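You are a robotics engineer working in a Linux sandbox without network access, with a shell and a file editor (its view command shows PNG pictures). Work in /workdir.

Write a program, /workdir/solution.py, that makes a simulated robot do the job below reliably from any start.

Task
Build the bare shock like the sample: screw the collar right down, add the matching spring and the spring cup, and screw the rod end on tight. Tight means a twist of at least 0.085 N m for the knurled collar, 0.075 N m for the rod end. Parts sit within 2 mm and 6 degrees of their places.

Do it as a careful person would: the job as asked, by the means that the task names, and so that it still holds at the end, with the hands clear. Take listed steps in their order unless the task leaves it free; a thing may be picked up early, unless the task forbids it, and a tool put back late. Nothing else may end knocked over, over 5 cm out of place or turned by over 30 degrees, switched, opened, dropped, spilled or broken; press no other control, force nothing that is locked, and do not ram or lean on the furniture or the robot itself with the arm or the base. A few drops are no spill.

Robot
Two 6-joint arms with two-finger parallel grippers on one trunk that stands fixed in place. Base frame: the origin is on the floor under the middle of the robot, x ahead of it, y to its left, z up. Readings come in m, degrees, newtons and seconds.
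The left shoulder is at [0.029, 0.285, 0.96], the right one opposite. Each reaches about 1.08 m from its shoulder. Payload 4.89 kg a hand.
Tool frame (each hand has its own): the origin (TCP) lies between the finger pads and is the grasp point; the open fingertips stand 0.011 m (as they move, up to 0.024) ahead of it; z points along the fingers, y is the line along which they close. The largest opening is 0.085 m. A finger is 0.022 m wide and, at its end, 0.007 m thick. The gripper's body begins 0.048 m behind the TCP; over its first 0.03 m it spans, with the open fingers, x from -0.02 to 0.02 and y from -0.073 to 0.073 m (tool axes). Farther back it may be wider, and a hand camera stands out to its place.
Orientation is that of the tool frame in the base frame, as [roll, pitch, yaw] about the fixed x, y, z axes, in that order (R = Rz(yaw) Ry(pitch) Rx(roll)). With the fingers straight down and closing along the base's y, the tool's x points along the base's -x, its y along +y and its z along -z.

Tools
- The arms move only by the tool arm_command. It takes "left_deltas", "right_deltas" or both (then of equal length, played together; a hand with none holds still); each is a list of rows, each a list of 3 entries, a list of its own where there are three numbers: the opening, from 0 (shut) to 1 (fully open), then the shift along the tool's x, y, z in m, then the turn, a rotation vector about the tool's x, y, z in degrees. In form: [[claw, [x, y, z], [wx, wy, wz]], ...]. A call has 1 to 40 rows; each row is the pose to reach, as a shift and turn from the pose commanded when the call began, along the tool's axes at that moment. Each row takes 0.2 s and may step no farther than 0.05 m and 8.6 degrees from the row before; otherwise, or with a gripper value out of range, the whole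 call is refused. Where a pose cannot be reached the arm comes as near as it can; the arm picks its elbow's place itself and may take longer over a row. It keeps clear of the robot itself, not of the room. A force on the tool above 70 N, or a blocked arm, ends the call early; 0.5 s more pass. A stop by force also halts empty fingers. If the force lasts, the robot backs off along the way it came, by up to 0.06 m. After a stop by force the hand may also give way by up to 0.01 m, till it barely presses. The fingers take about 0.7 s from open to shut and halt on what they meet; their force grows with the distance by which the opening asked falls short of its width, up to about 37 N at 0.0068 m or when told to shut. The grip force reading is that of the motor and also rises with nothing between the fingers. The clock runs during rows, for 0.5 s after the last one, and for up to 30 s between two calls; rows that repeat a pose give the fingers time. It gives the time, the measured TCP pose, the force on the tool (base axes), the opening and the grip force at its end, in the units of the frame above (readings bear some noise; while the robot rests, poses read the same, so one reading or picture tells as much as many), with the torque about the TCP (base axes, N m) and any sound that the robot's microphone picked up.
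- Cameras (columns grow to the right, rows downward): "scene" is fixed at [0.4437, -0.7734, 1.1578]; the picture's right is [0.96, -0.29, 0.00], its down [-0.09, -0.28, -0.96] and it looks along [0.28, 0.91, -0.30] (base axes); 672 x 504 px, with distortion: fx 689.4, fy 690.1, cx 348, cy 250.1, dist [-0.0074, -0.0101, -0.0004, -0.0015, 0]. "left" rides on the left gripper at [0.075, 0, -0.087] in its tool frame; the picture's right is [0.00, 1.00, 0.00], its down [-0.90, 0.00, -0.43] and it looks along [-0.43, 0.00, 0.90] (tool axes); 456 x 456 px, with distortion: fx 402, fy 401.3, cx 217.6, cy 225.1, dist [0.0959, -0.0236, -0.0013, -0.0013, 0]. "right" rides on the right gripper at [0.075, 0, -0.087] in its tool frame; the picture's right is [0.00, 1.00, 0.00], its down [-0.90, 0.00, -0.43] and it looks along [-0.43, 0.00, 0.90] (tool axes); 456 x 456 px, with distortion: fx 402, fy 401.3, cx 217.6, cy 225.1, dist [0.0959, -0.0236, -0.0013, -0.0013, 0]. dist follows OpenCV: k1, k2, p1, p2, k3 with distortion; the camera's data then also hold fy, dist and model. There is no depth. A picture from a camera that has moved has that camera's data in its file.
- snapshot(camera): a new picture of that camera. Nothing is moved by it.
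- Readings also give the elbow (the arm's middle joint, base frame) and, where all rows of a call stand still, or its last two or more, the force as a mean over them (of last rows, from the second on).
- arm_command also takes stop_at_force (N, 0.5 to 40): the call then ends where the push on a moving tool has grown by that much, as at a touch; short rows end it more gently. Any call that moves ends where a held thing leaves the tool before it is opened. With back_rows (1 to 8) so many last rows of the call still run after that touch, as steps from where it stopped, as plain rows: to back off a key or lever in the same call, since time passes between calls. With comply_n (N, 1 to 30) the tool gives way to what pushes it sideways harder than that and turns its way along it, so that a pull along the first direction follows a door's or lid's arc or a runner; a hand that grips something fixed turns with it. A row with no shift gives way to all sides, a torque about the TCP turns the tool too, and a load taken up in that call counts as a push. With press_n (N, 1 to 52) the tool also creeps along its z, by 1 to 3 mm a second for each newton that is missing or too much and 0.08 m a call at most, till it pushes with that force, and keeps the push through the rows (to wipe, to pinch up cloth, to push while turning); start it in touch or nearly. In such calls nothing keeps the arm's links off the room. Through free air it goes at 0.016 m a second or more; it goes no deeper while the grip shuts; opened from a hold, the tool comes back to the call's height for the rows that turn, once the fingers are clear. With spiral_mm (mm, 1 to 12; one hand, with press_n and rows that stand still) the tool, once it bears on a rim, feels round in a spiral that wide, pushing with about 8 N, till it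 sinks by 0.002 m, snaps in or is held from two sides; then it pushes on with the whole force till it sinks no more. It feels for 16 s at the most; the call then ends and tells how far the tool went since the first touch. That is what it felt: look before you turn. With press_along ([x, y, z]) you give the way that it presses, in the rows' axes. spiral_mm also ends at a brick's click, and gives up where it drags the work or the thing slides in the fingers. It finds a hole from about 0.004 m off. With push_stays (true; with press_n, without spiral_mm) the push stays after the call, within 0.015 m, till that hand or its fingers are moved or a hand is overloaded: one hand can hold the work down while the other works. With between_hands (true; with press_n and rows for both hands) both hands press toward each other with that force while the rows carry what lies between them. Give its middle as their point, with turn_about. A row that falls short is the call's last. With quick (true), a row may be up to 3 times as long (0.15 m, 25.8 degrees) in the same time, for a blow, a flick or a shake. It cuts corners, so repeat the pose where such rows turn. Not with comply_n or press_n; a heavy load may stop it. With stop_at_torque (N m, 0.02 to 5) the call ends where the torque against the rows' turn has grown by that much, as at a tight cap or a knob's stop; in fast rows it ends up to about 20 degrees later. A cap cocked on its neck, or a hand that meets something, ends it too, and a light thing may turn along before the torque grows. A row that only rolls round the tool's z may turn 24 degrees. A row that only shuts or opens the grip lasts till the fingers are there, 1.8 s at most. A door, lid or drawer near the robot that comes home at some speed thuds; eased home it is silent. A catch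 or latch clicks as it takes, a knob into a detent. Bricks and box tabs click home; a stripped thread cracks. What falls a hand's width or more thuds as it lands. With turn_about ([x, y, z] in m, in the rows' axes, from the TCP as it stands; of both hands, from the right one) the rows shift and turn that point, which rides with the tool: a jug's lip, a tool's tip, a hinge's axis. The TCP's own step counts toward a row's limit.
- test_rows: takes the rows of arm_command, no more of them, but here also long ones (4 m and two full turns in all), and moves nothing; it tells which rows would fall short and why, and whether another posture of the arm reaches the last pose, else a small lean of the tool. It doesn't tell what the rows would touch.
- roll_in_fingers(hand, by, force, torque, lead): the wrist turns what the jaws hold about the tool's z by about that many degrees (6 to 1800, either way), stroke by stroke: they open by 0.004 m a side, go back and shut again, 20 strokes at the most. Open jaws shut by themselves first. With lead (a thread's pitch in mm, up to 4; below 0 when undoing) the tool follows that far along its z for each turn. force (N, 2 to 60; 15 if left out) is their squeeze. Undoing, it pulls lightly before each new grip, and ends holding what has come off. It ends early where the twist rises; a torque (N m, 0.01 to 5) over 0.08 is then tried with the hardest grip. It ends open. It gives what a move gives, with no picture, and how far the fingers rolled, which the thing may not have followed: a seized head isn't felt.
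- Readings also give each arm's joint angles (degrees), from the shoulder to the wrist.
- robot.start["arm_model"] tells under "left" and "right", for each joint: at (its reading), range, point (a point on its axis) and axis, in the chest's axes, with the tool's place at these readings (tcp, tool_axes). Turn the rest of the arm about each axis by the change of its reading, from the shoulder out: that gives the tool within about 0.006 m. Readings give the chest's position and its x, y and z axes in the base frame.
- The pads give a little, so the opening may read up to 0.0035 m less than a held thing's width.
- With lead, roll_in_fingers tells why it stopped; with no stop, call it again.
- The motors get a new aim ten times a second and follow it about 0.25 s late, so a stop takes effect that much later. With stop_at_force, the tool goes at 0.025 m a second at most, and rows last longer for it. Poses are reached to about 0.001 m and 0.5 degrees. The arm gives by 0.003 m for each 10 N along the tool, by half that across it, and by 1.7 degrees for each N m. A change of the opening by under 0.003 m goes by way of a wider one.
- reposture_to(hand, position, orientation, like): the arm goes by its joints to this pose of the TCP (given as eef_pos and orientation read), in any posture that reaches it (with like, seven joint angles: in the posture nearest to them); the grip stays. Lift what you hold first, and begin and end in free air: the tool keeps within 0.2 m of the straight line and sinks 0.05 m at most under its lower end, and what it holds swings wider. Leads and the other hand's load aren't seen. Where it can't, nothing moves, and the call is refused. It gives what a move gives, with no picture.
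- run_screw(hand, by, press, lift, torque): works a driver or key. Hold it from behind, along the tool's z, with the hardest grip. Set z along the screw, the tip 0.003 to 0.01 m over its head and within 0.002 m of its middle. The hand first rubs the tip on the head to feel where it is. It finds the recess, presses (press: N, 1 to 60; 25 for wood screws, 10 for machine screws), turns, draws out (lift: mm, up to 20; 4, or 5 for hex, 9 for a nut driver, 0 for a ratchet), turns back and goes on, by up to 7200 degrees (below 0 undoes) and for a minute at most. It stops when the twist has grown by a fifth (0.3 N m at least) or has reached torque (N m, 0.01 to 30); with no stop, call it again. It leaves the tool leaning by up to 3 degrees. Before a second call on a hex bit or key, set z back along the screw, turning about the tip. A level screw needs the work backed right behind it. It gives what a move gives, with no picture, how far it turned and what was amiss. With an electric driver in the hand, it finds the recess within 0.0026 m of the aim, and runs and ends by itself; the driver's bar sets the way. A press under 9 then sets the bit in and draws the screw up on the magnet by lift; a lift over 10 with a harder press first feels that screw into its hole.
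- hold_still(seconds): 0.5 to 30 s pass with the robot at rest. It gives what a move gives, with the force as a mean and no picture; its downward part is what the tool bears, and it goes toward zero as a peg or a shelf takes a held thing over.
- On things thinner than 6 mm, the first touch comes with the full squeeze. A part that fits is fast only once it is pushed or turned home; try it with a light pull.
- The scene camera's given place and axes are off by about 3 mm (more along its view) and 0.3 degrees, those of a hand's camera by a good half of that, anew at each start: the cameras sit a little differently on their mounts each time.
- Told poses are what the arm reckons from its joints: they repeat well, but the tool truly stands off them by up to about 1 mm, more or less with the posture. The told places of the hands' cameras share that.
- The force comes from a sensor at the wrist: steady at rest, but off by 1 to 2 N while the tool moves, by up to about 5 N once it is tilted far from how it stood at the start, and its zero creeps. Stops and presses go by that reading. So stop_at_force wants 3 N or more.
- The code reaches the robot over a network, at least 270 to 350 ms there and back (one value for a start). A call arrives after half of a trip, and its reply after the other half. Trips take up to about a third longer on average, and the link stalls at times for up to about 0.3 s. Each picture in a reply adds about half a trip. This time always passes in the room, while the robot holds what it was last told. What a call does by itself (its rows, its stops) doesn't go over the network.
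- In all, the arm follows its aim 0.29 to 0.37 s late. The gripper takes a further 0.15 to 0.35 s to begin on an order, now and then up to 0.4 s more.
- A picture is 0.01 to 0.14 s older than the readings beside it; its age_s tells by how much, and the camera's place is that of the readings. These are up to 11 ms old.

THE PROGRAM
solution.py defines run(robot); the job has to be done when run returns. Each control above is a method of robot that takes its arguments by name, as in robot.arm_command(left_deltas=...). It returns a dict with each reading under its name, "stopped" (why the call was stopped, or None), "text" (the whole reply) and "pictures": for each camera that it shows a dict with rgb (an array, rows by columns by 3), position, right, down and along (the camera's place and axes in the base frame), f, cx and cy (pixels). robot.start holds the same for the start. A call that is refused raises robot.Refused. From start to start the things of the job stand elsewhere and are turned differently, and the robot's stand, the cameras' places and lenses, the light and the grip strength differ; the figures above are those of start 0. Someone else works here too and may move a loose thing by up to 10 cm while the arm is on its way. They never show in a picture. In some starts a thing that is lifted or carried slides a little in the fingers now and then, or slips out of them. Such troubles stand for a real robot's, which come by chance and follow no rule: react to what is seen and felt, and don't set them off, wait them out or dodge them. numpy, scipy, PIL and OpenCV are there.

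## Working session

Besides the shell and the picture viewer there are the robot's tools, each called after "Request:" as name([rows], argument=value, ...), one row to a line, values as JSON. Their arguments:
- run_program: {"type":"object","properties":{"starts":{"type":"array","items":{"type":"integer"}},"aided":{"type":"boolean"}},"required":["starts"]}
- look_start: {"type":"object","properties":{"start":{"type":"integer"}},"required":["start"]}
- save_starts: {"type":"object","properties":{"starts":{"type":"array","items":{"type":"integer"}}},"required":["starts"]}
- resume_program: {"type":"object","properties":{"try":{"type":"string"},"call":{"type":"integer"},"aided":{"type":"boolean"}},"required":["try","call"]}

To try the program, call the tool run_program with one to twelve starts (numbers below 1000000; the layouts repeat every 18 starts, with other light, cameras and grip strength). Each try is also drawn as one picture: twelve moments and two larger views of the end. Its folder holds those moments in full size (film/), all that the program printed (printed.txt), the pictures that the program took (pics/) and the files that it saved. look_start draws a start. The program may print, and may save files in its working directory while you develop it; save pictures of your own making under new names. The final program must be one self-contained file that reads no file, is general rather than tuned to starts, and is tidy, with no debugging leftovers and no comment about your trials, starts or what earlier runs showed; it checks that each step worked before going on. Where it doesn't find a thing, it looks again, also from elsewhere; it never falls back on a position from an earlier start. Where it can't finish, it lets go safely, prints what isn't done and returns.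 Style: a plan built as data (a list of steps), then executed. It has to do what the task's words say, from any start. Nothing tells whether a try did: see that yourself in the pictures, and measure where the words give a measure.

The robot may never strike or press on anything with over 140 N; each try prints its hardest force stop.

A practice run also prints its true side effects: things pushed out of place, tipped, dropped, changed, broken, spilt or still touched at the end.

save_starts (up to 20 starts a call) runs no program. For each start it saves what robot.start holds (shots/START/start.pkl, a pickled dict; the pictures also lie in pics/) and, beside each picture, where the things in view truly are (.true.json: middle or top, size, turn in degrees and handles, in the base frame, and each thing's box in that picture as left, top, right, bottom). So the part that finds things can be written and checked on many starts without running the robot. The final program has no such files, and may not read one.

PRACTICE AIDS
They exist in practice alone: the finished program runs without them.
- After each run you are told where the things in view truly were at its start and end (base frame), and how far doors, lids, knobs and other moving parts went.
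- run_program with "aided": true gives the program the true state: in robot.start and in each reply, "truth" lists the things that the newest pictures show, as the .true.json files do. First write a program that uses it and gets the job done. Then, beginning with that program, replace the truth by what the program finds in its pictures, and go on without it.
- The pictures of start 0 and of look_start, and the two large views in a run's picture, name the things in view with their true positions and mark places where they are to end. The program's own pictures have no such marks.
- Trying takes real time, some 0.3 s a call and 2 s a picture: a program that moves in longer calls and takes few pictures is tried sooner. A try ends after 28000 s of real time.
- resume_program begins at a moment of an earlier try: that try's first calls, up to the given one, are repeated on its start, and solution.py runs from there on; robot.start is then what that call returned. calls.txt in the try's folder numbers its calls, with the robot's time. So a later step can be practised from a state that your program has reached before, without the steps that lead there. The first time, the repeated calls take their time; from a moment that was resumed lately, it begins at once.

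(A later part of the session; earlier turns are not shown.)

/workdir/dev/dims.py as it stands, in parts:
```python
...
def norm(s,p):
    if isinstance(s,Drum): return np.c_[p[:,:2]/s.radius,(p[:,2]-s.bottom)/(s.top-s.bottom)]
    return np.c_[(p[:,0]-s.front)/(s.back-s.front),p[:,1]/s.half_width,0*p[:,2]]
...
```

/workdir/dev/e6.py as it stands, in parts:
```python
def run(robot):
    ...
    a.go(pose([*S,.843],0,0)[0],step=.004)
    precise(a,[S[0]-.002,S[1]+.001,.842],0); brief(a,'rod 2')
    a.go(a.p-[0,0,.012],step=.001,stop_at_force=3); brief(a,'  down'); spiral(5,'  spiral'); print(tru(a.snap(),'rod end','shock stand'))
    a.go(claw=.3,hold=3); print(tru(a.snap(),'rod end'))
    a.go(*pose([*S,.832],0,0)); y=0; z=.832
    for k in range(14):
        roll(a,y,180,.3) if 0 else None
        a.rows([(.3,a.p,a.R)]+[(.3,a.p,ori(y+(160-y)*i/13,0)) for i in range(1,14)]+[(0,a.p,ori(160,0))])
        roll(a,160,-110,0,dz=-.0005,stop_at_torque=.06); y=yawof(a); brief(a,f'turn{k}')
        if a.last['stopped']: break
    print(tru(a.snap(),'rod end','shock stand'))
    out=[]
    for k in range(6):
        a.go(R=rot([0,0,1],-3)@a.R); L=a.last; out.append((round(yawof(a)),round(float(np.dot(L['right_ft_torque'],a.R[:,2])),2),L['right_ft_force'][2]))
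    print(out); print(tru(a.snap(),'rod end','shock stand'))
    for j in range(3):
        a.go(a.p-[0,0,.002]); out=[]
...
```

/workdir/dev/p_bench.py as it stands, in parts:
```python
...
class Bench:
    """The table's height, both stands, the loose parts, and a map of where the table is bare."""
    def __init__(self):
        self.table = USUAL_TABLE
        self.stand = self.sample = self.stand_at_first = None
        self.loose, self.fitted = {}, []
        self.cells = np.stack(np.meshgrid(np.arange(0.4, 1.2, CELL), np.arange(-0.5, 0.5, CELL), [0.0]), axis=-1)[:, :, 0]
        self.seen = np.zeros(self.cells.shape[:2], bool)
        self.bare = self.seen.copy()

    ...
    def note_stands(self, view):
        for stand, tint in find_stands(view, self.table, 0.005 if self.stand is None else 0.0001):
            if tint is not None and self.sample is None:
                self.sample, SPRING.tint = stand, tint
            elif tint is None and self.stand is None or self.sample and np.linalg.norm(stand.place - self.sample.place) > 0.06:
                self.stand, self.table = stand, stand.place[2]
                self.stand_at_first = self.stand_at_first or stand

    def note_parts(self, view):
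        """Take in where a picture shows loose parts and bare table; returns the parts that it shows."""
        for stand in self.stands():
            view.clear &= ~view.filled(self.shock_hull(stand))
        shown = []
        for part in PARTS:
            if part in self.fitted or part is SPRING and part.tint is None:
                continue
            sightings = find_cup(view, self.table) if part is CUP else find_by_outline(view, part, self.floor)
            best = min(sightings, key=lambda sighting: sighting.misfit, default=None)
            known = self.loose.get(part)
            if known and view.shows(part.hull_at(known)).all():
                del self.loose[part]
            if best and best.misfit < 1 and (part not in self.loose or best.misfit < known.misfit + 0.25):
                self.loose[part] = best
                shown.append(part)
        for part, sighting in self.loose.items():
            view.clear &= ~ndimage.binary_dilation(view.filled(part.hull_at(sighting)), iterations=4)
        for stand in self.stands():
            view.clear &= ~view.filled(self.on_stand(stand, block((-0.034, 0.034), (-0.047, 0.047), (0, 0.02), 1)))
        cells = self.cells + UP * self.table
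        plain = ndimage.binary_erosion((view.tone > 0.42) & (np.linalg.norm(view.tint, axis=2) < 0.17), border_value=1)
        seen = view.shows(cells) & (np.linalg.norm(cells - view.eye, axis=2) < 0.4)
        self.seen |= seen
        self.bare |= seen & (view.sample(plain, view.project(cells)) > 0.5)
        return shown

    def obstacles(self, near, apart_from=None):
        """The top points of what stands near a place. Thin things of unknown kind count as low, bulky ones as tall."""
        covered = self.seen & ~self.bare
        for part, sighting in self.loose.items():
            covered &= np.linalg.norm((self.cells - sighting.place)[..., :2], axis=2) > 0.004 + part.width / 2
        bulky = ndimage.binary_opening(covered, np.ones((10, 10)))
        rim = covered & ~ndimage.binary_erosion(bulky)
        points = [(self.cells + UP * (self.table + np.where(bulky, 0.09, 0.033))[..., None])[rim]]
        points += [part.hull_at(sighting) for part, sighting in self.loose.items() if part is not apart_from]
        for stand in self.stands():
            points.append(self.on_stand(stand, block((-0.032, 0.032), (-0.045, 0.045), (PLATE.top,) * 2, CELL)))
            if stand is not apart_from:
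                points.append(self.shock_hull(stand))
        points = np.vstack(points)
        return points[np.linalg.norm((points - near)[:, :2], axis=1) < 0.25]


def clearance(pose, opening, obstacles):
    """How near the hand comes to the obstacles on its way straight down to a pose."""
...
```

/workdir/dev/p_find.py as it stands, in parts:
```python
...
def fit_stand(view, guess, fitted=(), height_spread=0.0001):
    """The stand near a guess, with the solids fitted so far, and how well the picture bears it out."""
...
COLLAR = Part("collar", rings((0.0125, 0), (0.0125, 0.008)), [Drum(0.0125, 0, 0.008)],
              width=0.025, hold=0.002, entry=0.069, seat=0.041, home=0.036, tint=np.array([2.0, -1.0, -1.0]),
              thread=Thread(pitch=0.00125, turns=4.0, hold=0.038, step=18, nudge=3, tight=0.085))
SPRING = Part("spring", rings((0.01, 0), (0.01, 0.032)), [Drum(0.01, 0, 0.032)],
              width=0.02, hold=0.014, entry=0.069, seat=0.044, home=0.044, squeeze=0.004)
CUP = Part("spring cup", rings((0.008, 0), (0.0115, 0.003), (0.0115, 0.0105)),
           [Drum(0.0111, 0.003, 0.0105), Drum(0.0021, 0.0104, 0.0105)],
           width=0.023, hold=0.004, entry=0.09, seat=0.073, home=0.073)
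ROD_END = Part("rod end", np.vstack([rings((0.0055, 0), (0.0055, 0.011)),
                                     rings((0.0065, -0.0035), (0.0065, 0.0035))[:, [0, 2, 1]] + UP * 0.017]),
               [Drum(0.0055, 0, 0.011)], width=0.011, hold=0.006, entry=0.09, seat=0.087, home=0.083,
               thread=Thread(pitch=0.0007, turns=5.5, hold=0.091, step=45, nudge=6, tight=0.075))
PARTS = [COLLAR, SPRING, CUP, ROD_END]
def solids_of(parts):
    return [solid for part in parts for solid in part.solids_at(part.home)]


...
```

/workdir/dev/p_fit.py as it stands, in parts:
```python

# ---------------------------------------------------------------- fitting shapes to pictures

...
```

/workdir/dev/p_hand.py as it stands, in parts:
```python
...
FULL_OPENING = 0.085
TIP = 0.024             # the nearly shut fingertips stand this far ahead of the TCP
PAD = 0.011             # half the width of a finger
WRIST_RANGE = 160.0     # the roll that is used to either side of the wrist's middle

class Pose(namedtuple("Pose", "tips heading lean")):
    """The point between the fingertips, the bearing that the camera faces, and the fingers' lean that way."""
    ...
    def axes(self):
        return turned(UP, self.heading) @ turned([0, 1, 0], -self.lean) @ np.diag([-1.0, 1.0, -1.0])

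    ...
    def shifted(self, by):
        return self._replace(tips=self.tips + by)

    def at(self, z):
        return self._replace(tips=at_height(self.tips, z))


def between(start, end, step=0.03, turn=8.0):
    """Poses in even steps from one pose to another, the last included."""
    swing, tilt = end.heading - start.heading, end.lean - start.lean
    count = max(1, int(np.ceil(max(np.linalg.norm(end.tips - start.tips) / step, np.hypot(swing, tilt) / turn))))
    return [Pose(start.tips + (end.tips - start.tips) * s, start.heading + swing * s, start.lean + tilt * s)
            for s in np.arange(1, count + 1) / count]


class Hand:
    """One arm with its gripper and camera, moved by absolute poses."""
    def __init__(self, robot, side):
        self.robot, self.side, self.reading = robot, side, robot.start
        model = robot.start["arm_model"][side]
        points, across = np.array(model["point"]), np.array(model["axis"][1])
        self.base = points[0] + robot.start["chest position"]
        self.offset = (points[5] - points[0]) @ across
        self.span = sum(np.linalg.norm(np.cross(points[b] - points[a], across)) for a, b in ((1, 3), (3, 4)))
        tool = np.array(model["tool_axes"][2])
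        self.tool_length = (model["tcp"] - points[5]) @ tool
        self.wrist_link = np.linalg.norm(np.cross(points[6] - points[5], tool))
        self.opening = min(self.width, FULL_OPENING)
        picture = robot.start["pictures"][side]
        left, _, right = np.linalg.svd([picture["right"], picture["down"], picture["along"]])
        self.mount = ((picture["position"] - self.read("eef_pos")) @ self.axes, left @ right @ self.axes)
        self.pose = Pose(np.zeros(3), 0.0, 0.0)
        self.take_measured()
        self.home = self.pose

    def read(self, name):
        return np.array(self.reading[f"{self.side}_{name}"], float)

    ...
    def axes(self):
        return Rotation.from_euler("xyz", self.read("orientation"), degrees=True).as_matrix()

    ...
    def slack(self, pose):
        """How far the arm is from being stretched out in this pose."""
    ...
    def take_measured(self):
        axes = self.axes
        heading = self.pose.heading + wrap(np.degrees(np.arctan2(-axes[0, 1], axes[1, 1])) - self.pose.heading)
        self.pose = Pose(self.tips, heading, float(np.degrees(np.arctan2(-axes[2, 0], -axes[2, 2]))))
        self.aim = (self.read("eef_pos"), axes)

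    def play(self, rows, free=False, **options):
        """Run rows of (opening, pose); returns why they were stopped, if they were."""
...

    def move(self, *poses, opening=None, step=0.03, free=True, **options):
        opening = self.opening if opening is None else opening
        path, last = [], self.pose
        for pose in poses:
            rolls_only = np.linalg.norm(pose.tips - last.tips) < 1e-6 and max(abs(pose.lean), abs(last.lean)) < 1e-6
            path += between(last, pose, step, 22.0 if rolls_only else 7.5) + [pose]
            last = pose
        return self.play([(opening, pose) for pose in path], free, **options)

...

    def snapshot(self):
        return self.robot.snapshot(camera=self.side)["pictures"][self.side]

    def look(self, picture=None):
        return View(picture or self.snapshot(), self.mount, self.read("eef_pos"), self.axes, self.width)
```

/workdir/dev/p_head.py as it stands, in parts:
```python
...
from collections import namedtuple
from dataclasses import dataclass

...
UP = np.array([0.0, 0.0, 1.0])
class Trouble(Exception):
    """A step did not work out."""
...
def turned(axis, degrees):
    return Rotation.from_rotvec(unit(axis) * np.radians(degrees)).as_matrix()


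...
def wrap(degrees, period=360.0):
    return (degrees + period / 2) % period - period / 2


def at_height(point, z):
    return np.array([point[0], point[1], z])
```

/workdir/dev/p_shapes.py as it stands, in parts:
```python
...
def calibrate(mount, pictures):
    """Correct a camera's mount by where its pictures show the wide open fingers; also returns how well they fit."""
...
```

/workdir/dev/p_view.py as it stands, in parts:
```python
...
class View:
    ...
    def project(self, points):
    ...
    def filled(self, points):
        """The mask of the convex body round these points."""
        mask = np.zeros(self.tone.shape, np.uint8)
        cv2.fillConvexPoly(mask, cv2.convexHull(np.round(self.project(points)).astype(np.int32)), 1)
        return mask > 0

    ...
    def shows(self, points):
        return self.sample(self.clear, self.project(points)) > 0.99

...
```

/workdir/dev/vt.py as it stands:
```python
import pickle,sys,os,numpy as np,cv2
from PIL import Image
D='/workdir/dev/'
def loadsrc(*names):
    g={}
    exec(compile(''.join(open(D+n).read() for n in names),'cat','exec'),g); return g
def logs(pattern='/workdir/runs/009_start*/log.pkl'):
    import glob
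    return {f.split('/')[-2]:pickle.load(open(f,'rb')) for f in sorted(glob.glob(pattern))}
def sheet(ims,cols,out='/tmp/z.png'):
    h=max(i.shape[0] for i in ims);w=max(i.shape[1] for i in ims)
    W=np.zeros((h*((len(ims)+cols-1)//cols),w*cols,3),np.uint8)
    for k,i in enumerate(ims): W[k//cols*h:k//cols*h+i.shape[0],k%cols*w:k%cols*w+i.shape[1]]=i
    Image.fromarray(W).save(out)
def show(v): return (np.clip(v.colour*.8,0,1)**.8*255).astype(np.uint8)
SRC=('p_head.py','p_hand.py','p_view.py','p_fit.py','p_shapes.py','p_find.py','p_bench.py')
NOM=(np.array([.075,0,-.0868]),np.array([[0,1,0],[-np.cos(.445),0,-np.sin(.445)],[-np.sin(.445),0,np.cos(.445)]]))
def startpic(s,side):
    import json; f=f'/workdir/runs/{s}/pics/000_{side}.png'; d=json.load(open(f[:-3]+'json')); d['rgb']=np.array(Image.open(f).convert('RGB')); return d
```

View /tmp/z.png

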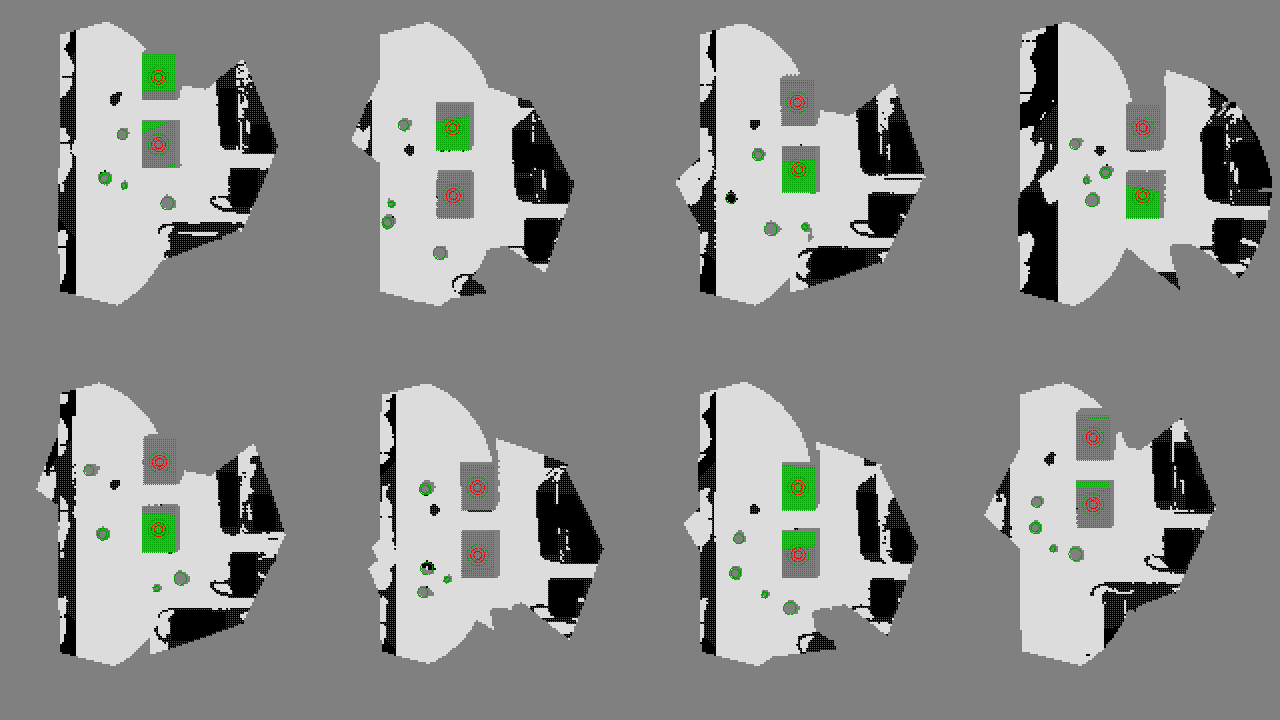

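```bash
cd /workdir; python3 - <<'E'
s=open('dev/p_bench.py').read()
s=s.replace("""        self.seen = np.zeros(self.cells.shape[:2], bool)
        self.bare = self.seen.copy()""","""        self.covered, self.bare = np.zeros((2, *self.cells.shape[:2]), bool)""")
a=s.index("        plain = ndimage"); b=s.index("        return shown")
s=s[:a]+'''        tones = view.sample(view.tone * (np.linalg.norm(view.tint, axis=2) < 0.17), view.project(cells))
        seen = view.shows(cells) & (np.linalg.norm(cells - view.eye, axis=2) < 0.4)
        self.covered |= seen & (tones < 0.4)
        self.bare |= seen & (tones > 0.65)
'''+s[b:]
s=s.replace("covered = self.seen & ~self.bare","covered = self.covered & ~self.bare")
open('dev/p_bench.py','w').write(s)

s=open('dev/p_hand.py').read()
a=s.index("    def move(self"); b=s.index("    def snapshot")
s=s[:a]+'''    def path(self, poses, step=0.03):
        path, last = [], self.pose
        for pose in poses:
            rolls_only = np.hypot(*(pose.tips - last.tips)[:2]) < 1e-4 and max(abs(pose.lean), abs(last.lean)) < 1e-6
            path += between(last, pose, step, 22.0 if rolls_only else 7.5)
            last = pose
        return path

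    def move(self, *poses, opening=None, step=0.03, free=True):
        """Go through the poses, where nothing should be in the way."""
        opening = self.opening if opening is None else opening
        stopped = self.play([(opening, pose) for pose in self.path(poses, step) + [poses[-1]]], free)
        if stopped:
            raise Trouble(f"the {self.side} hand was stopped: {stopped}")

    def feel(self, pose, force, step=0.005):
        """Go toward a pose until something pushes back; returns whether something did."""
        return bool(self.play([(self.opening, row) for row in self.path([pose], step) + [pose]], stop_at_force=force))

    def grip(self, opening):
        self.play([(opening, self.pose)])

    def reaches(self, pose):
        return self.slack(pose) > 0.008

    def least_lean(self, tips, heading=None):
        """The pose at this point that is the most upright within reach, if there is one."""
        heading = self.outward(tips) if heading is None else heading
        return next((pose for pose in (Pose(tips, heading, lean) for lean in LEANS) if self.reaches(pose)), None)

'''+s[b:]
s=s.replace("WRIST_RANGE = 160.0 ","LEANS = range(0, 31, 2)\nWRIST_RANGE = 160.0 ")
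s=s.replace("        self.home = self.pose\n","        self.rest = Pose(self.base * [0, 0.7, 1] + [0.55, 0, 0.04], 0.0, 0.0)\n")
open('dev/p_hand.py','w').write(s)
E
cat > dev/p_task.py <<'E'

# ---------------------------------------------------------------- the work

CARRY = 0.125           # the fingertips' height over the table on the way: above both shocks
NEAR = 0.055            # their height for a close look at a loose part
LOOKOUTS = [(0.77, 0.12, 0), (0.77, -0.07, 0), (0.70, 0.27, 0), (0.70, -0.20, 0), (0.66, 0.03, 0),
            (0.82, 0.17, -50), (0.82, -0.12, 60), (0.74, 0.05, -75), (0.74, -0.03, 75)]      # x, y, heading

Hold = namedtuple("Hold", "part foot")      # foot: from the fingertips, with the heading taken as zero


class Builder:
    """Does the steps of the plan with whichever hand suits each of them."""

    def __init__(self, robot):
        self.robot, self.bench = robot, Bench()
        self.hands = [Hand(robot, "left"), Hand(robot, "right")]
        self.hand = self.hold = None
        self.tables = {}

    # ---- getting about

    def height(self, above):
        return self.bench.table + above

    def rise(self):
        hand = self.hand
        if hand.pose.tips[2] < self.height(CARRY) - 0.003:
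            hand.move(hand.pose.at(self.height(CARRY)), step=0.02)

    def park(self):
        if self.hand:
            self.rise()
            hand, back = self.hand, self.hand.pose.tips - [0.12, 0, 0]
            self.hand = None
            hand.move(Pose(at_height(back, max(back[2], self.height(0.2))), hand.outward(back), 10.0), hand.rest,
                      step=0.04)

    def travel(self, hand, *poses, opening=None):
        """Bring a hand to poses over the work, with the other hand out of its way."""
        goal = poses[0]
        if hand is self.hand:
            self.rise()
            way = []
            if not all(hand.slack(pose) > 0 for pose in hand.path([goal])):
                way = [pose._replace(heading=hand.outward(pose.tips)) for pose in (hand.pose, goal)]
        else:
            self.park()
            self.hand = hand
            self.bench.table = self.tables.get(hand, self.bench.table)
            front = at_height(goal.tips - [0.12, 0, 0], max(goal.tips[2], self.height(0.2)))
            way = [Pose(front, hand.outward(front), 10.0), goal._replace(heading=hand.outward(goal.tips))]
        hand.move(*way, *poses, opening=opening)

    def hand_for(self, tips):
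        """The hand that has to lean least at a point, with some favour for the one at work."""
        poses = {hand: hand.least_lean(tips) for hand in self.hands}
        return min(self.hands, key=lambda hand: poses[hand].lean - 9 * (hand is self.hand) if poses[hand] else 99)

    # ---- looking

    def calibrate_cameras(self):
        for hand in self.hands:
            pictures = [self.robot.start["pictures"][hand.side]] if hand.width > FULL_OPENING - 0.001 else []
            hand.move(hand.rest, opening=FULL_OPENING, step=0.04)
            mount, share = calibrate(hand.mount, pictures + [hand.snapshot()])
            if share < 0.6:
                raise Trouble(f"the {hand.side} camera does not show its fingers clearly")
            hand.mount = mount

    def search(self, found, first=()):
        """Look down from one place after another until found() says so."""
        for x, y, heading in [*first, *LOOKOUTS]:
            if found():
                return
            tips = np.array([x, y, self.height(0.22)])
            hand = max(self.hands, key=lambda hand: hand.slack(Pose(tips, heading, 0)) + 0.04 * (hand is self.hand))
            pose = hand.least_lean(tips, heading)
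            if pose:
                self.travel(hand, pose, opening=FULL_OPENING)
                view = hand.look()
                self.bench.note_stands(view)
                self.bench.note_parts(view)
        if not found():
            raise Trouble("not everything that is needed can be seen")

    def survey(self):
        bench = self.bench
        self.search(lambda: bench.stand and bench.sample and all(part in bench.loose for part in PARTS))

    def refit_stand(self, view):
        bench, first = self.bench, self.hand not in self.tables
        guess = bench.stand._replace(place=at_height(bench.stand.place, bench.table))
        fits = (fit_stand(view, guess._replace(yaw=guess.yaw + turn), solids_of(bench.fitted), 0.003 if first else 0.0001)
                for turn in (0, -6, -12, 6, -18, -24, -30, -36))
        stand = next((stand for stand, share in fits if share > 0.62), None)
        if stand:
            bench.stand = stand
            bench.table = self.tables.setdefault(self.hand, stand.place[2])
        return stand is not None

    def look_at_stand(self, hand, lean=None, opening=None):
        """Hover over the shock and measure where it is; returns the picture."""
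        for _ in range(3):
            tips = at_height(self.bench.stand.place, self.height(CARRY))
            pose = hand.least_lean(tips) if lean is None else Pose(tips, hand.outward(tips), lean)
            if pose is None or hand.slack(pose) < 0:
                raise Trouble(f"the shock is out of the {hand.side} hand's reach")
            self.travel(hand, pose, opening=opening)
            view = hand.look()
            if self.hold:
                view.clear &= ~ndimage.binary_dilation(view.filled(self.held_foot() + self.hold.part.hull), iterations=3)
            if self.refit_stand(view):
                if np.hypot(*(self.bench.stand.place - tips)[:2]) < 0.008:
                    return view
            elif self.hold:
                raise Trouble("the stand is not where it was")
            else:
                old = self.bench.stand
                self.search(lambda: self.bench.stand is not old, [(old.place[0] - 0.08, old.place[1], 0)])
        raise Trouble("the stand cannot be measured")

    def look_at_part(self, part):
        """Find a loose part and see it from close by, with the hand ready to take it; returns the grasp."""
        bench = self.bench
        for _ in range(6):
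            self.search(lambda: part in bench.loose)
            hand, grasp = self.choose_grasp(part)
            if hand not in self.tables:
                bench.note_parts(self.look_at_stand(hand, opening=0.06))
                continue
            self.travel(hand, grasp.at(self.height(CARRY)), grasp.at(self.height(NEAR)), opening=part.width + 0.011)
            before = bench.loose[part]
            if part in bench.note_parts(hand.look()):
                now = bench.loose[part]
                turn = wrap(now.yaw - before.yaw, 180) if part is ROD_END else 0
                if now.rest == before.rest and np.linalg.norm(now.place - before.place) < 0.004 and abs(turn) < 12:
                    return grasp._replace(tips=now.place + UP * part.hold, heading=grasp.heading + turn)
            else:
                bench.loose.pop(part, None)
                x, y = before.place[:2]
                self.search(lambda: part in bench.loose, [(x - 0.02, y, hand.outward(before.place))])
        raise Trouble(f"the {part.name} does not stay where it is seen")

    # ---- taking parts

    def choose_grasp(self, part):
        """The hand and the pose that keep clear of other things and can go on to the shock at the same lean."""
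        bench, sighting = self.bench, self.bench.loose[part]
        tips, over = sighting.place + UP * part.hold, at_height(bench.stand.place, self.height(CARRY))
        obstacles = bench.obstacles(tips, part)
        options = []
        for hand in self.hands:
            at_shock, outward = hand.least_lean(over), hand.outward(tips)
            if at_shock is None:
                continue
            swings = [(swing, 0) for swing in range(-150, 151, 15)]
            if part is ROD_END:
                flats = wrap(sighting.yaw - outward, 180)
                swings = [(flats + turn + skew, abs(skew) / 8 + 4 * (turn % 180 > 0))
                          for turn in range(-180, 181, 90) for skew in (-12, 0, 12)]
            for swing, penalty in swings:
                above = hand.least_lean(at_height(tips, over[2]), outward + swing)
                if above:
                    pose = Pose(tips, above.heading, max(above.lean, at_shock.lean))
                    if hand.reaches(pose.at(over[2])):
                        room = min(clearance(pose, part.width + 0.011, obstacles), 0.01)
                        options.append((1500 * room - 0.3 * pose.lean - 0.015 * abs(swing) - penalty
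                                        + 1.5 * (hand is self.hand), hand, pose))
        if not options:
            raise Trouble(f"the {part.name} is out of reach")
        return max(options, key=lambda option: option[0])[1:]

    def held_foot(self):
        return self.hand.tips + turned(UP, self.hand.pose.heading) @ self.hold.foot

    def check_grip(self, part):
        if not -0.002 < self.hand.width - part.width < 0.0045:
            self.hold = None
            raise Trouble(f"the {part.name} is not between the fingers")

    def take(self, part):
        grasp = self.look_at_part(part)
        hand, sighting = self.hand, self.bench.loose[part]
        if sighting.rest != "upright":
            raise Trouble(f"the {part.name} is {sighting.rest}")
        hand.move(grasp.at(self.height(NEAR - 0.01)))
        if hand.feel(grasp, 6) and hand.tips[2] > grasp.tips[2] + 0.002:
            raise Trouble(f"the fingers met something above the {part.name}")
        hand.grip(part.width - part.squeeze)
        del self.bench.loose[part]
        self.check_grip(part)
        foot = turned(UP, -hand.pose.heading) @ (sighting.place - hand.tips)
        self.hold = Hold(part, foot * [1, 0, 1])
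        hand.look()
        hand.move(hand.pose.at(self.height(NEAR)), step=0.015)
        hand.look()
        self.check_grip(part)

    # ---- putting parts on

    def put_on(self, part):
        self.take(part)
        hand = self.hand
        self.look_at_stand(hand, hand.pose.lean)
        self.check_grip(part)
        axis = self.bench.stand.place

        def with_foot_at(z):
            return hand.pose._replace(tips=at_height(axis, self.height(z)) - (self.held_foot() - hand.tips))

        for _ in range(3):
            hand.move(with_foot_at(part.entry + 0.012), with_foot_at(part.entry + 0.006), step=0.012)
            if np.hypot(*(self.held_foot() - axis)[:2]) < 0.0004:
                break
        hand.look()
        hand.feel(with_foot_at(part.seat - 0.004), 8, step=0.002)
        self.check_grip(part)
        if self.held_foot()[2] > self.height(part.seat + 0.0015):
            hand.play([(hand.opening, hand.pose)] * 4, press_n=5, spiral_mm=3,
                      press_along=(hand.axes.T @ -UP).tolist())
            hand.feel(with_foot_at(part.seat - 0.004), 8, step=0.002)
            self.check_grip(part)
        if self.held_foot()[2] > self.height(part.seat + 0.0015):
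            raise Trouble(f"the {part.name} does not go on")
        hand.grip(part.width + 0.009)
        self.hold = None
        self.bench.fitted.append(part)
        self.look_at_stand(hand, opening=0.04)

    # ---- screwing

    def swing_range(self, hand, tips, opening):
        """The lean, and the first and last heading, of the longest clockwise stroke round the shock's axis."""
        obstacles = self.bench.obstacles(tips, self.bench.stand)
        obstacles, outward = obstacles[obstacles[:, 2] > self.height(0.03)], hand.outward(tips)

        def limit(lean, way):
            heading = outward
            while True:
                pose = Pose(tips, heading + 5 * way, lean)
                if not hand.reaches(pose) or clearance(pose, opening, obstacles) < 0.006:
                    return heading
                heading = pose.heading

        for lean in (0, 8, 12, 16, 20, 24, 28):
            if hand.reaches(Pose(tips, outward, lean)) and limit(lean, 1) - limit(lean, -1) >= 90:
                return lean, limit(lean, 1), limit(lean, -1)
        return None

    def twist(self, readings):
        """The mean of some readings of the twist."""
        values = [self.hand.twist]
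        while len(values) < readings:
            self.hand.reading = self.robot.hold_still(seconds=0.5)
            values.append(self.hand.twist)
        return float(np.mean(values))

    def screw(self, part):
        bench, thread, gap = self.bench, part.thread, part.width + 0.01
        tips = at_height(bench.stand.place, self.height(thread.hold))
        ranges = {hand: self.swing_range(hand, tips, gap) for hand in self.hands}
        hand = min(self.hands, key=lambda hand: ranges[hand][0] - (hand is self.hand) if ranges[hand] else 99)
        if ranges[hand] is None:
            raise Trouble("neither hand can turn round the shock")
        lean, first, last = ranges[hand]
        flats = self.hand.pose.heading
        if hand is not self.hand or hand.pose.tips[2] < self.height(CARRY) - 0.003:
            self.look_at_stand(hand, opening=gap)
        tips = at_height(bench.stand.place, self.height(thread.hold))
        above = hand.pose._replace(tips=tips + UP * 0.022)
        hand.move(above, opening=gap)
        if hand.feel(above._replace(tips=tips, lean=lean), 6):
            raise Trouble(f"the fingers met something above the {part.name}")
        last = first - (first - last) // 90 * 90
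        turn, snug, twists = 0.0, None, []
        while turn < 360 * (thread.turns + 4):
            start = Pose(tips, first - (first - flats) % 90, lean)
            if start.heading < last + 30:
                start = start._replace(heading=first)
            hand.move(start)
            hand.grip(part.width - part.squeeze)
            self.check_grip(part)
            while hand.pose.heading > last + 1:
                heading = hand.pose.heading
                if snug is not None:
                    angle = thread.nudge
                elif lean and turn > 360 * (thread.turns - 1):
                    angle = thread.step
                else:
                    angle = 360
                angle = min(angle, heading - last)
                goal = Pose(tips - UP * thread.pitch * (start.heading - heading + angle) / 360, heading - angle, lean)
                hand.pose = hand.pose._replace(tips=goal.tips + UP * thread.pitch * angle / 360, lean=lean)
                guard = {"stop_at_torque": 0.06} if snug is None and not lean else {}
                hand.play([(hand.opening, pose) for pose in hand.path([goal])], **guard)
                turn += heading - hand.pose.heading
                if snug is not None:
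                    twists.append(self.twist(1))
                    if len(twists) >= 3 and np.mean(twists[-4:]) > thread.tight + 0.03:
                        hand.grip(gap)
                        self.look_at_stand(hand, opening=0.04)
                        return
                    if len(twists) > 10 and np.mean(twists[-10:]) < 0.03:
                        snug = None
                elif self.twist(1) > 0.04 and self.twist(3) > 0.045:
                    snug, twists = turn, []
            flats = hand.pose.heading
            hand.grip(gap)
        raise Trouble(f"the {part.name} turns without getting tight")

    # ---- ending

    def let_go(self):
        """Set down whatever is held and raise the hand."""
        hand = self.hand
        if hand is None:
            return
        hand.take_measured()
        if self.hold and abs(hand.width - self.hold.part.width) < 0.002:
            self.rise()
            spot = self.bench.stand.place - [0.09, 0, 0]
            pose = Pose(spot - self.hold.foot * UP, hand.outward(spot), hand.pose.lean)
            self.travel(hand, pose.at(self.height(CARRY)), pose.shifted(UP * 0.03))
            hand.feel(pose.shifted(-UP * 0.004), 5)
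        self.hold = None
        hand.grip(min(hand.width + 0.009, 0.04))
        self.rise()


Step = namedtuple("Step", "what action arguments")

PLAN = [
    Step("set up the cameras", Builder.calibrate_cameras, ()),
    Step("find the stand, the sample and the parts", Builder.survey, ()),
    Step("put the collar on", Builder.put_on, (COLLAR,)),
    Step("screw the collar right down", Builder.screw, (COLLAR,)),
    Step("put the matching spring on", Builder.put_on, (SPRING,)),
    Step("put the spring cup on", Builder.put_on, (CUP,)),
    Step("put the rod end on", Builder.put_on, (ROD_END,)),
    Step("screw the rod end tight", Builder.screw, (ROD_END,)),
]
TRIES = 4


def carry_out(builder, step):
    for _ in range(TRIES):
        try:
            step.action(builder, *step.arguments)
            return True
        except (Trouble, builder.robot.Refused) as trouble:
            print(f"{step.what}: {trouble}")
            with suppress(Trouble, builder.robot.Refused):
                builder.let_go()
    return False


def run(robot):
    builder = Builder(robot)
    done = len(list(takewhile(lambda step: carry_out(builder, step), PLAN)))
    with suppress(Trouble, robot.Refused):
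        builder.park()
    print("Not done: " + "; ".join(step.what for step in PLAN[done:]) if done < len(PLAN) else "The shock is built.")
E
sed -i 's/^from dataclasses import dataclass/from contextlib import suppress\nfrom dataclasses import dataclass\nfrom itertools import takewhile/' dev/p_head.py
cat > dev/p_debug.py <<'E'


# ================= development only
import pickle as _pk, sys as _sys, traceback as _tb
_run = run
def run(robot):
    LOG = []; F = open('trace.txt', 'w'); T = {}; B = [None]
    def who():
        f = _sys._getframe(2); o = []
        while f and f.f_code.co_name != 'carry_out':
            if f.f_code.co_name not in ('play', 'snapshot', '<lambda>', 'wrapped'): o.append(f.f_code.co_name)
            f = f.f_back
        return '<'.join(o[:3])
    def wrapm(name):
        fn = getattr(robot, name)
        def wrapped(**k):
            r = fn(**k); n[0] += 1
            for t in r.get('truth', []): T[t['name']] = t
            b = B[0]
            if name == 'snapshot':
                h = next(h for h in b.hands if h.side == k['camera'])
                LOG.append(dict(r['pictures'][h.side], hand=(h.read('eef_pos'), h.axes, h.width), mount=h.mount, tag=who(), side=h.side, n=n[0], table=b.bench.table, stand=b.bench.stand and tuple(b.bench.stand),
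                                sample=b.bench.sample and tuple(b.bench.sample), fitted=[p.name for p in b.bench.fitted], hold=b.hold and (b.hold.part.name, b.hold.foot), pose=tuple(h.pose), truth={t['name']: t for t in r.get('truth', [])}))
                F.write('%d PIC#%d %s %s\n' % (n[0], len(LOG) - 1, who(), ' '.join('%s=%s/%s/%s' % (a[:8], t['centre'], t['yaw'], t['tilt']) for a, t in LOG[-1]['truth'].items() if a in ('knurled collar', 'blue coil spring', 'spring cup', 'rod end', 'shock stand'))))
            elif 'time' in r:
                s = 'left' if 'left_deltas' in k else 'right' if 'right_deltas' in k else b.hand.side
                A = Rotation.from_euler('xyz', r[s + '_orientation'], degrees=True).as_matrix(); tp = np.array(r[s + '_eef_pos']) + TIP * A[:, 2]
                F.write('%d t%.0f %s %s tips %.4f %.4f %.4f hd %.1f ln %.1f w %.4f F %s tw %.3f %s %s\n' % (n[0], r['time'], s[0], who(), *tp, np.degrees(np.arctan2(-A[0, 1], A[1, 1])), np.degrees(np.arctan2(-A[2, 0], -A[2, 2])), r[s + '_grip_width'], np.round(r[s + '_ft_force'], 1).tolist(),
                        float(np.array(r[s + '_ft_torque']) @ A[:, 2] / A[2, 2]), {a: v for a, v in k.items() if 'deltas' not in a and a != 'press_along'} or '', (r['stopped'] or '') + (' SOUND ' + str(r['sound']) if r.get('sound') else '')))
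            F.flush(); return r
        setattr(robot, name, wrapped)
    n = [0]
    for m in ('arm_command', 'snapshot', 'hold_still'): wrapm(m)
    init = Builder.__init__
    def new(self, r): init(self, r); B[0] = self
    Builder.__init__ = new
    import builtins; pr = builtins.print
    globals()['print'] = lambda *a: (pr('[%d]' % n[0], *a), F.write('## ' + ' '.join(map(str, a)) + '\n'))
    globals()['note'] = lambda *a: F.write('# ' + ' '.join(map(str, a)) + '\n')
    try: _run(robot)
    except Exception: pr(_tb.format_exc()[-700:])
    _pk.dump(LOG, open('log.pkl', 'wb')); F.close()
E
cat > dev/mk.sh <<'E'
#!/bin/bash
# mk.sh [debug] [extra...] : build /workdir/solution.py from the pieces
cd /workdir/dev; cat p_head.py p_hand.py p_view.py p_fit.py p_shapes.py p_find.py p_bench.py p_task.py > ../solution.py
for x in "$@"; do cat p_$x.py >> ../solution.py; done
python3 -m py_compile ../solution.py && wc -l ../solution.py; rm -rf ../__pycache__
E
chmod +x dev/mk.sh; dev/mk.sh debug; python3 -m pyflakes solution.py 2>&1 | head
```

```text
1137 ../solution.py
python3.13: No module named pyflakes
```

Request:
run_program(starts=[40,43,42], aided=true)

```text
start 40: the program ran to its end; ended at 287 s after 155 calls; force stops 0; side effects: none; picture: runs/010_start40/film.png
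truly, at the start (base frame, m): blue coil spring middle [0.783, 0.086, 0.756], turned -70.0 degrees; spring cup middle [0.765, 0.01, 0.745], turned -160.0 degrees; knurled collar middle [0.91, -0.046, 0.744], turned -60.0 degrees; rod end middle [0.81, -0.034, 0.752], turned 144.0 degrees; left tow shackle middle [0.822, -0.26, 0.827], turned to 0.0 degrees (shut 0.0, open 100.0); left front truck wheel middle [0.754, -0.356, 0.793], turned to 0.0 degrees (shut 0.0, open 360.0); tie rod middle [0.838, -0.324, 0.806], slid to 0.0 (shut -0.008, open 0.008); right tow shackle middle [0.878, -0.26, 0.827], turned to 0.0 degrees (shut 0.0, open 100.0); sandpaper sheet middle [0.833, -0.196, 0.741], its own corners [[0.856, -0.144, 0.74], [0.777, -0.187, 0.74], [0.81, -0.248, 0.74], [0.889, -0.206, 0.74]], 100% lying open; temperature dial middle [0.912, -0.202, 0.816], turned to 0.0 degrees (shut 0.0, open 240.0); yellow coil spring middle [0.787, 0.158, 0.756], turned -20.0 degrees; soldering station switch middle [0.894, -0.154, 0.762], turned to -12.0 degrees (shut -12.0, open 12.0); model truck middle [0.85, -0.51, 0.834], turned -90.0 degrees; right steering knuckle middle [0.92, -0.353, 0.795], turned to 0.0 degrees (shut -14.0, open 14.0); truck body shell middle [0.85, -0.533, 0.892], turned -90.0 degrees; right front truck wheel middle [0.946, -0.356, 0.793], turned to 0.0 degrees (shut 0.0, open 360.0)
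truly, at the end (base frame, m): blue coil spring middle [0.783, 0.086, 0.756], turned -70.0 degrees; spring cup middle [0.765, 0.01, 0.745], turned -160.0 degrees; knurled collar middle [0.877, 0.073, 0.78], turned -67.0 degrees; rod end middle [0.81, -0.034, 0.752], turned 144.0 degrees; left front truck wheel middle [0.754, -0.356, 0.793], turned to 0.0 degrees (shut 0.0, open 360.0); left tow shackle middle [0.822, -0.26, 0.827], turned to 0.0 degrees (shut 0.0, open 100.0); tie rod middle [0.838, -0.324, 0.806], slid to 0.0 (shut -0.008, open 0.008); yellow coil spring middle [0.787, 0.158, 0.756], turned -20.0 degrees; right tow shackle middle [0.878, -0.26, 0.827], turned to 0.0 degrees (shut 0.0, open 100.0); model truck middle [0.85, -0.51, 0.834], turned -90.0 degrees; sandpaper sheet middle [0.833, -0.196, 0.741], its own corners [[0.856, -0.144, 0.74], [0.777, -0.187, 0.74], [0.81, -0.248, 0.74], [0.889, -0.206, 0.74]], 100% lying open; truck body shell middle [0.85, -0.533, 0.892], turned -90.0 degrees; temperature dial middle [0.912, -0.202, 0.816], turned to 0.0 degrees (shut 0.0, open 240.0); sample shock middle [0.876, 0.205, 0.794], turned -90.0 degrees; small screw middle [0.797, -0.518, 0.742], turned -70.0 degrees; right steering knuckle middle [0.92, -0.353, 0.795], turned to 0.0 degrees (shut -14.0, open 14.0)
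truly, parts that move: left tow shackle turns from 0 (shut) to 100 (open) degrees: 0 at the start, 0 to 0 on the way, 0 at the end; left front truck wheel turns from 0 (shut) to 360 (open) degrees: 0 at the start, 0 to 0 on the way, 0 at the end; tie rod slides from -8 (shut) to 8 (open) mm: 0 at the start, 0 to 0 on the way, 0 at the end; right tow shackle turns from 0 (shut) to 100 (open) degrees: 0 at the start, 0 to 0 on the way, 0 at the end; temperature dial turns from 0 (shut) to 240 (open) degrees: 0 at the start, 0 to 0 on the way, 0 at the end; soldering station switch turns from -12 (shut) to 12 (open) degrees: -12 at the start, -12 to -12 on the way, -12 at the end; right steering knuckle turns from -14 (shut) to 14 (open) degrees: 0 at the start, 0 to 0 on the way, 0 at the end; right front truck wheel turns from 0 (shut) to 360 (open) degrees: 0 at the start, 0 to 0 on the way, 0 at the end
[15] put the collar on: the fingers met something above the collar
[118] screw the collar right down: row 1 steps farther than a row can; nothing moved
[128] screw the collar right down: row 1 steps farther than a row can; nothing moved
[138] screw the collar right down: row 1 steps farther than a row can; nothing moved
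[148] screw the collar right down: row 1 steps farther than a row can; nothing moved
[151] Not done: screw the collar right down; put the matching spring on; put the spring cup on; put the rod end on; screw the rod end tight

start 43: the program ran to its end; ended at 294 s after 166 calls; force stops 0; side effects: none; picture: runs/010_start43/film.png
truly, at the start (base frame, m): blue coil spring middle [0.708, 0.067, 0.756], turned -77.0 degrees; spring cup middle [0.729, -0.004, 0.745], turned -169.0 degrees; knurled collar middle [0.889, -0.092, 0.744], turned 117.0 degrees; rod end middle [0.813, -0.062, 0.752], turned -109.0 degrees; left tow shackle middle [0.772, -0.31, 0.827], turned to 0.0 degrees (shut 0.0, open 100.0); left front truck wheel middle [0.704, -0.406, 0.793], turned to 0.0 degrees (shut 0.0, open 360.0); tie rod middle [0.788, -0.374, 0.806], slid to 0.0 (shut -0.008, open 0.008); right tow shackle middle [0.828, -0.31, 0.827], turned to 0.0 degrees (shut 0.0, open 100.0); temperature dial middle [0.862, -0.252, 0.816], turned to 0.0 degrees (shut 0.0, open 240.0); model truck middle [0.8, -0.56, 0.834], turned -90.0 degrees; truck body shell middle [0.8, -0.583, 0.892], turned -90.0 degrees; right steering knuckle middle [0.87, -0.403, 0.795], turned to 0.0 degrees (shut -14.0, open 14.0); sandpaper sheet middle [0.783, -0.246, 0.741], its own corners [[0.806, -0.194, 0.74], [0.727, -0.237, 0.74], [0.76, -0.298, 0.74], [0.839, -0.256, 0.74]], 100% lying open; yellow coil spring middle [0.737, 0.108, 0.756], turned -20.0 degrees; battery pack middle [0.778, -0.59, 0.834], turned -90.0 degrees; right front truck wheel middle [0.896, -0.406, 0.793], turned to 0.0 degrees (shut 0.0, open 360.0)
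truly, at the end (base frame, m): blue coil spring middle [0.708, 0.067, 0.756], turned -77.0 degrees; spring cup middle [0.729, -0.004, 0.745], turned -169.0 degrees; knurled collar middle [0.826, 0.021, 0.78], turned -3.0 degrees; rod end middle [0.813, -0.062, 0.752], turned -109.0 degrees; left tow shackle middle [0.772, -0.31, 0.827], turned to 0.0 degrees (shut 0.0, open 100.0); left front truck wheel middle [0.704, -0.406, 0.793], turned to 0.0 degrees (shut 0.0, open 360.0); tie rod middle [0.788, -0.374, 0.806], slid to 0.0 (shut -0.008, open 0.008); right tow shackle middle [0.828, -0.31, 0.827], turned to 0.0 degrees (shut 0.0, open 100.0); sandpaper sheet middle [0.783, -0.246, 0.741], its own corners [[0.806, -0.194, 0.74], [0.727, -0.237, 0.74], [0.76, -0.298, 0.74], [0.839, -0.256, 0.74]], 100% lying open; yellow coil spring middle [0.737, 0.108, 0.756], turned -20.0 degrees; temperature dial middle [0.862, -0.252, 0.816], turned to 0.0 degrees (shut 0.0, open 240.0); model truck middle [0.8, -0.56, 0.834], turned -90.0 degrees; sample shock middle [0.826, 0.155, 0.794], turned -90.0 degrees; truck body shell middle [0.8, -0.583, 0.892], turned -90.0 degrees; soldering station middle [0.967, -0.25, 0.794], turned -90.0 degrees
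truly, parts that move: left tow shackle turns from 0 (shut) to 100 (open) degrees: 0 at the start, 0 to 0 on the way, 0 at the end; left front truck wheel turns from 0 (shut) to 360 (open) degrees: 0 at the start, 0 to 0 on the way, 0 at the end; tie rod slides from -8 (shut) to 8 (open) mm: 0 at the start, 0 to 0 on the way, 0 at the end; right tow shackle turns from 0 (shut) to 100 (open) degrees: 0 at the start, 0 to 0 on the way, 0 at the end; temperature dial turns from 0 (shut) to 240 (open) degrees: 0 at the start, 0 to 0 on the way, 0 at the end; right steering knuckle turns from -14 (shut) to 14 (open) degrees: 0 at the start, 0 to 0 on the way, 0 at the end; right front truck wheel turns from 0 (shut) to 360 (open) degrees: 0 at the start, 0 to 0 on the way, 0 at the end; soldering station switch turns from -12 (shut) to 12 (open) degrees: -12 at the start, -12 to -12 on the way, -12 at the end
[129] screw the collar right down: row 1 steps farther than a row can; nothing moved
[139] screw the collar right down: row 1 steps farther than a row can; nothing moved
[149] screw the collar right down: row 1 steps farther than a row can; nothing moved
[159] screw the collar right down: row 1 steps farther than a row can; nothing moved
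[162] Not done: screw the collar right down; put the matching spring on; put the spring cup on; put the rod end on; screw the rod end tight

start 42: the program ran to its end; ended at 776 s after 350 calls; force stops 0; side effects: none; picture: runs/010_start42/film.png
truly, at the start (base frame, m): blue coil spring middle [0.79, 0.072, 0.756], turned 161.0 degrees; spring cup middle [0.851, 0.015, 0.745], turned -106.0 degrees; knurled collar middle [0.824, -0.04, 0.744], turned -161.0 degrees; rod end middle [0.813, 0.0, 0.752], turned 116.0 degrees; yellow coil spring middle [0.837, 0.058, 0.756], turned -20.0 degrees; left tow shackle middle [0.872, -0.36, 0.827], turned to 0.0 degrees (shut 0.0, open 100.0); sample shock middle [0.926, 0.105, 0.794], turned -90.0 degrees
truly, at the end (base frame, m): blue coil spring middle [0.926, -0.03, 0.8], turned -97.0 degrees; spring cup middle [0.926, -0.03, 0.818], turned 163.0 degrees; knurled collar middle [0.926, -0.03, 0.78], turned 81.0 degrees; rod end middle [0.926, -0.03, 0.835], turned -12.0 degrees; left front truck wheel middle [0.804, -0.456, 0.793], turned to 0.0 degrees (shut 0.0, open 360.0); left tow shackle middle [0.872, -0.36, 0.827], turned to 0.0 degrees (shut 0.0, open 100.0); sandpaper sheet middle [0.883, -0.296, 0.741], its own corners [[0.906, -0.244, 0.74], [0.827, -0.287, 0.74], [0.86, -0.348, 0.74], [0.939, -0.306, 0.74]], 100% lying open
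truly, parts that move: left tow shackle turns from 0 (shut) to 100 (open) degrees: 0 at the start, 0 to 0 on the way, 0 at the end; left front truck wheel turns from 0 (shut) to 360 (open) degrees: 0 at the start, 0 to 0 on the way, 0 at the end; tie rod slides from -8 (shut) to 8 (open) mm: 0 at the start, 0 to 0 on the way, 0 at the end; throttle lever slides from -22 (shut) to 22 (open) mm: -0 at the start, -0 to -0 on the way, -0 at the end; transmitter power switch turns from -12 (shut) to 12 (open) degrees: -12 at the start, -12 to -12 on the way, -12 at the end; steering wheel turns from -35 (shut) to 35 (open) degrees: -0 at the start, -0 to -0 on the way, -0 at the end; soldering station switch turns from -12 (shut) to 12 (open) degrees: -12 at the start, -12 to -12 on the way, -12 at the end
[155] put the spring cup on: the right hand was stopped: stopped in row 2 (right hand): the held thing left the tool; the commanded pose is now the measured one
[350] The shock is built.
```

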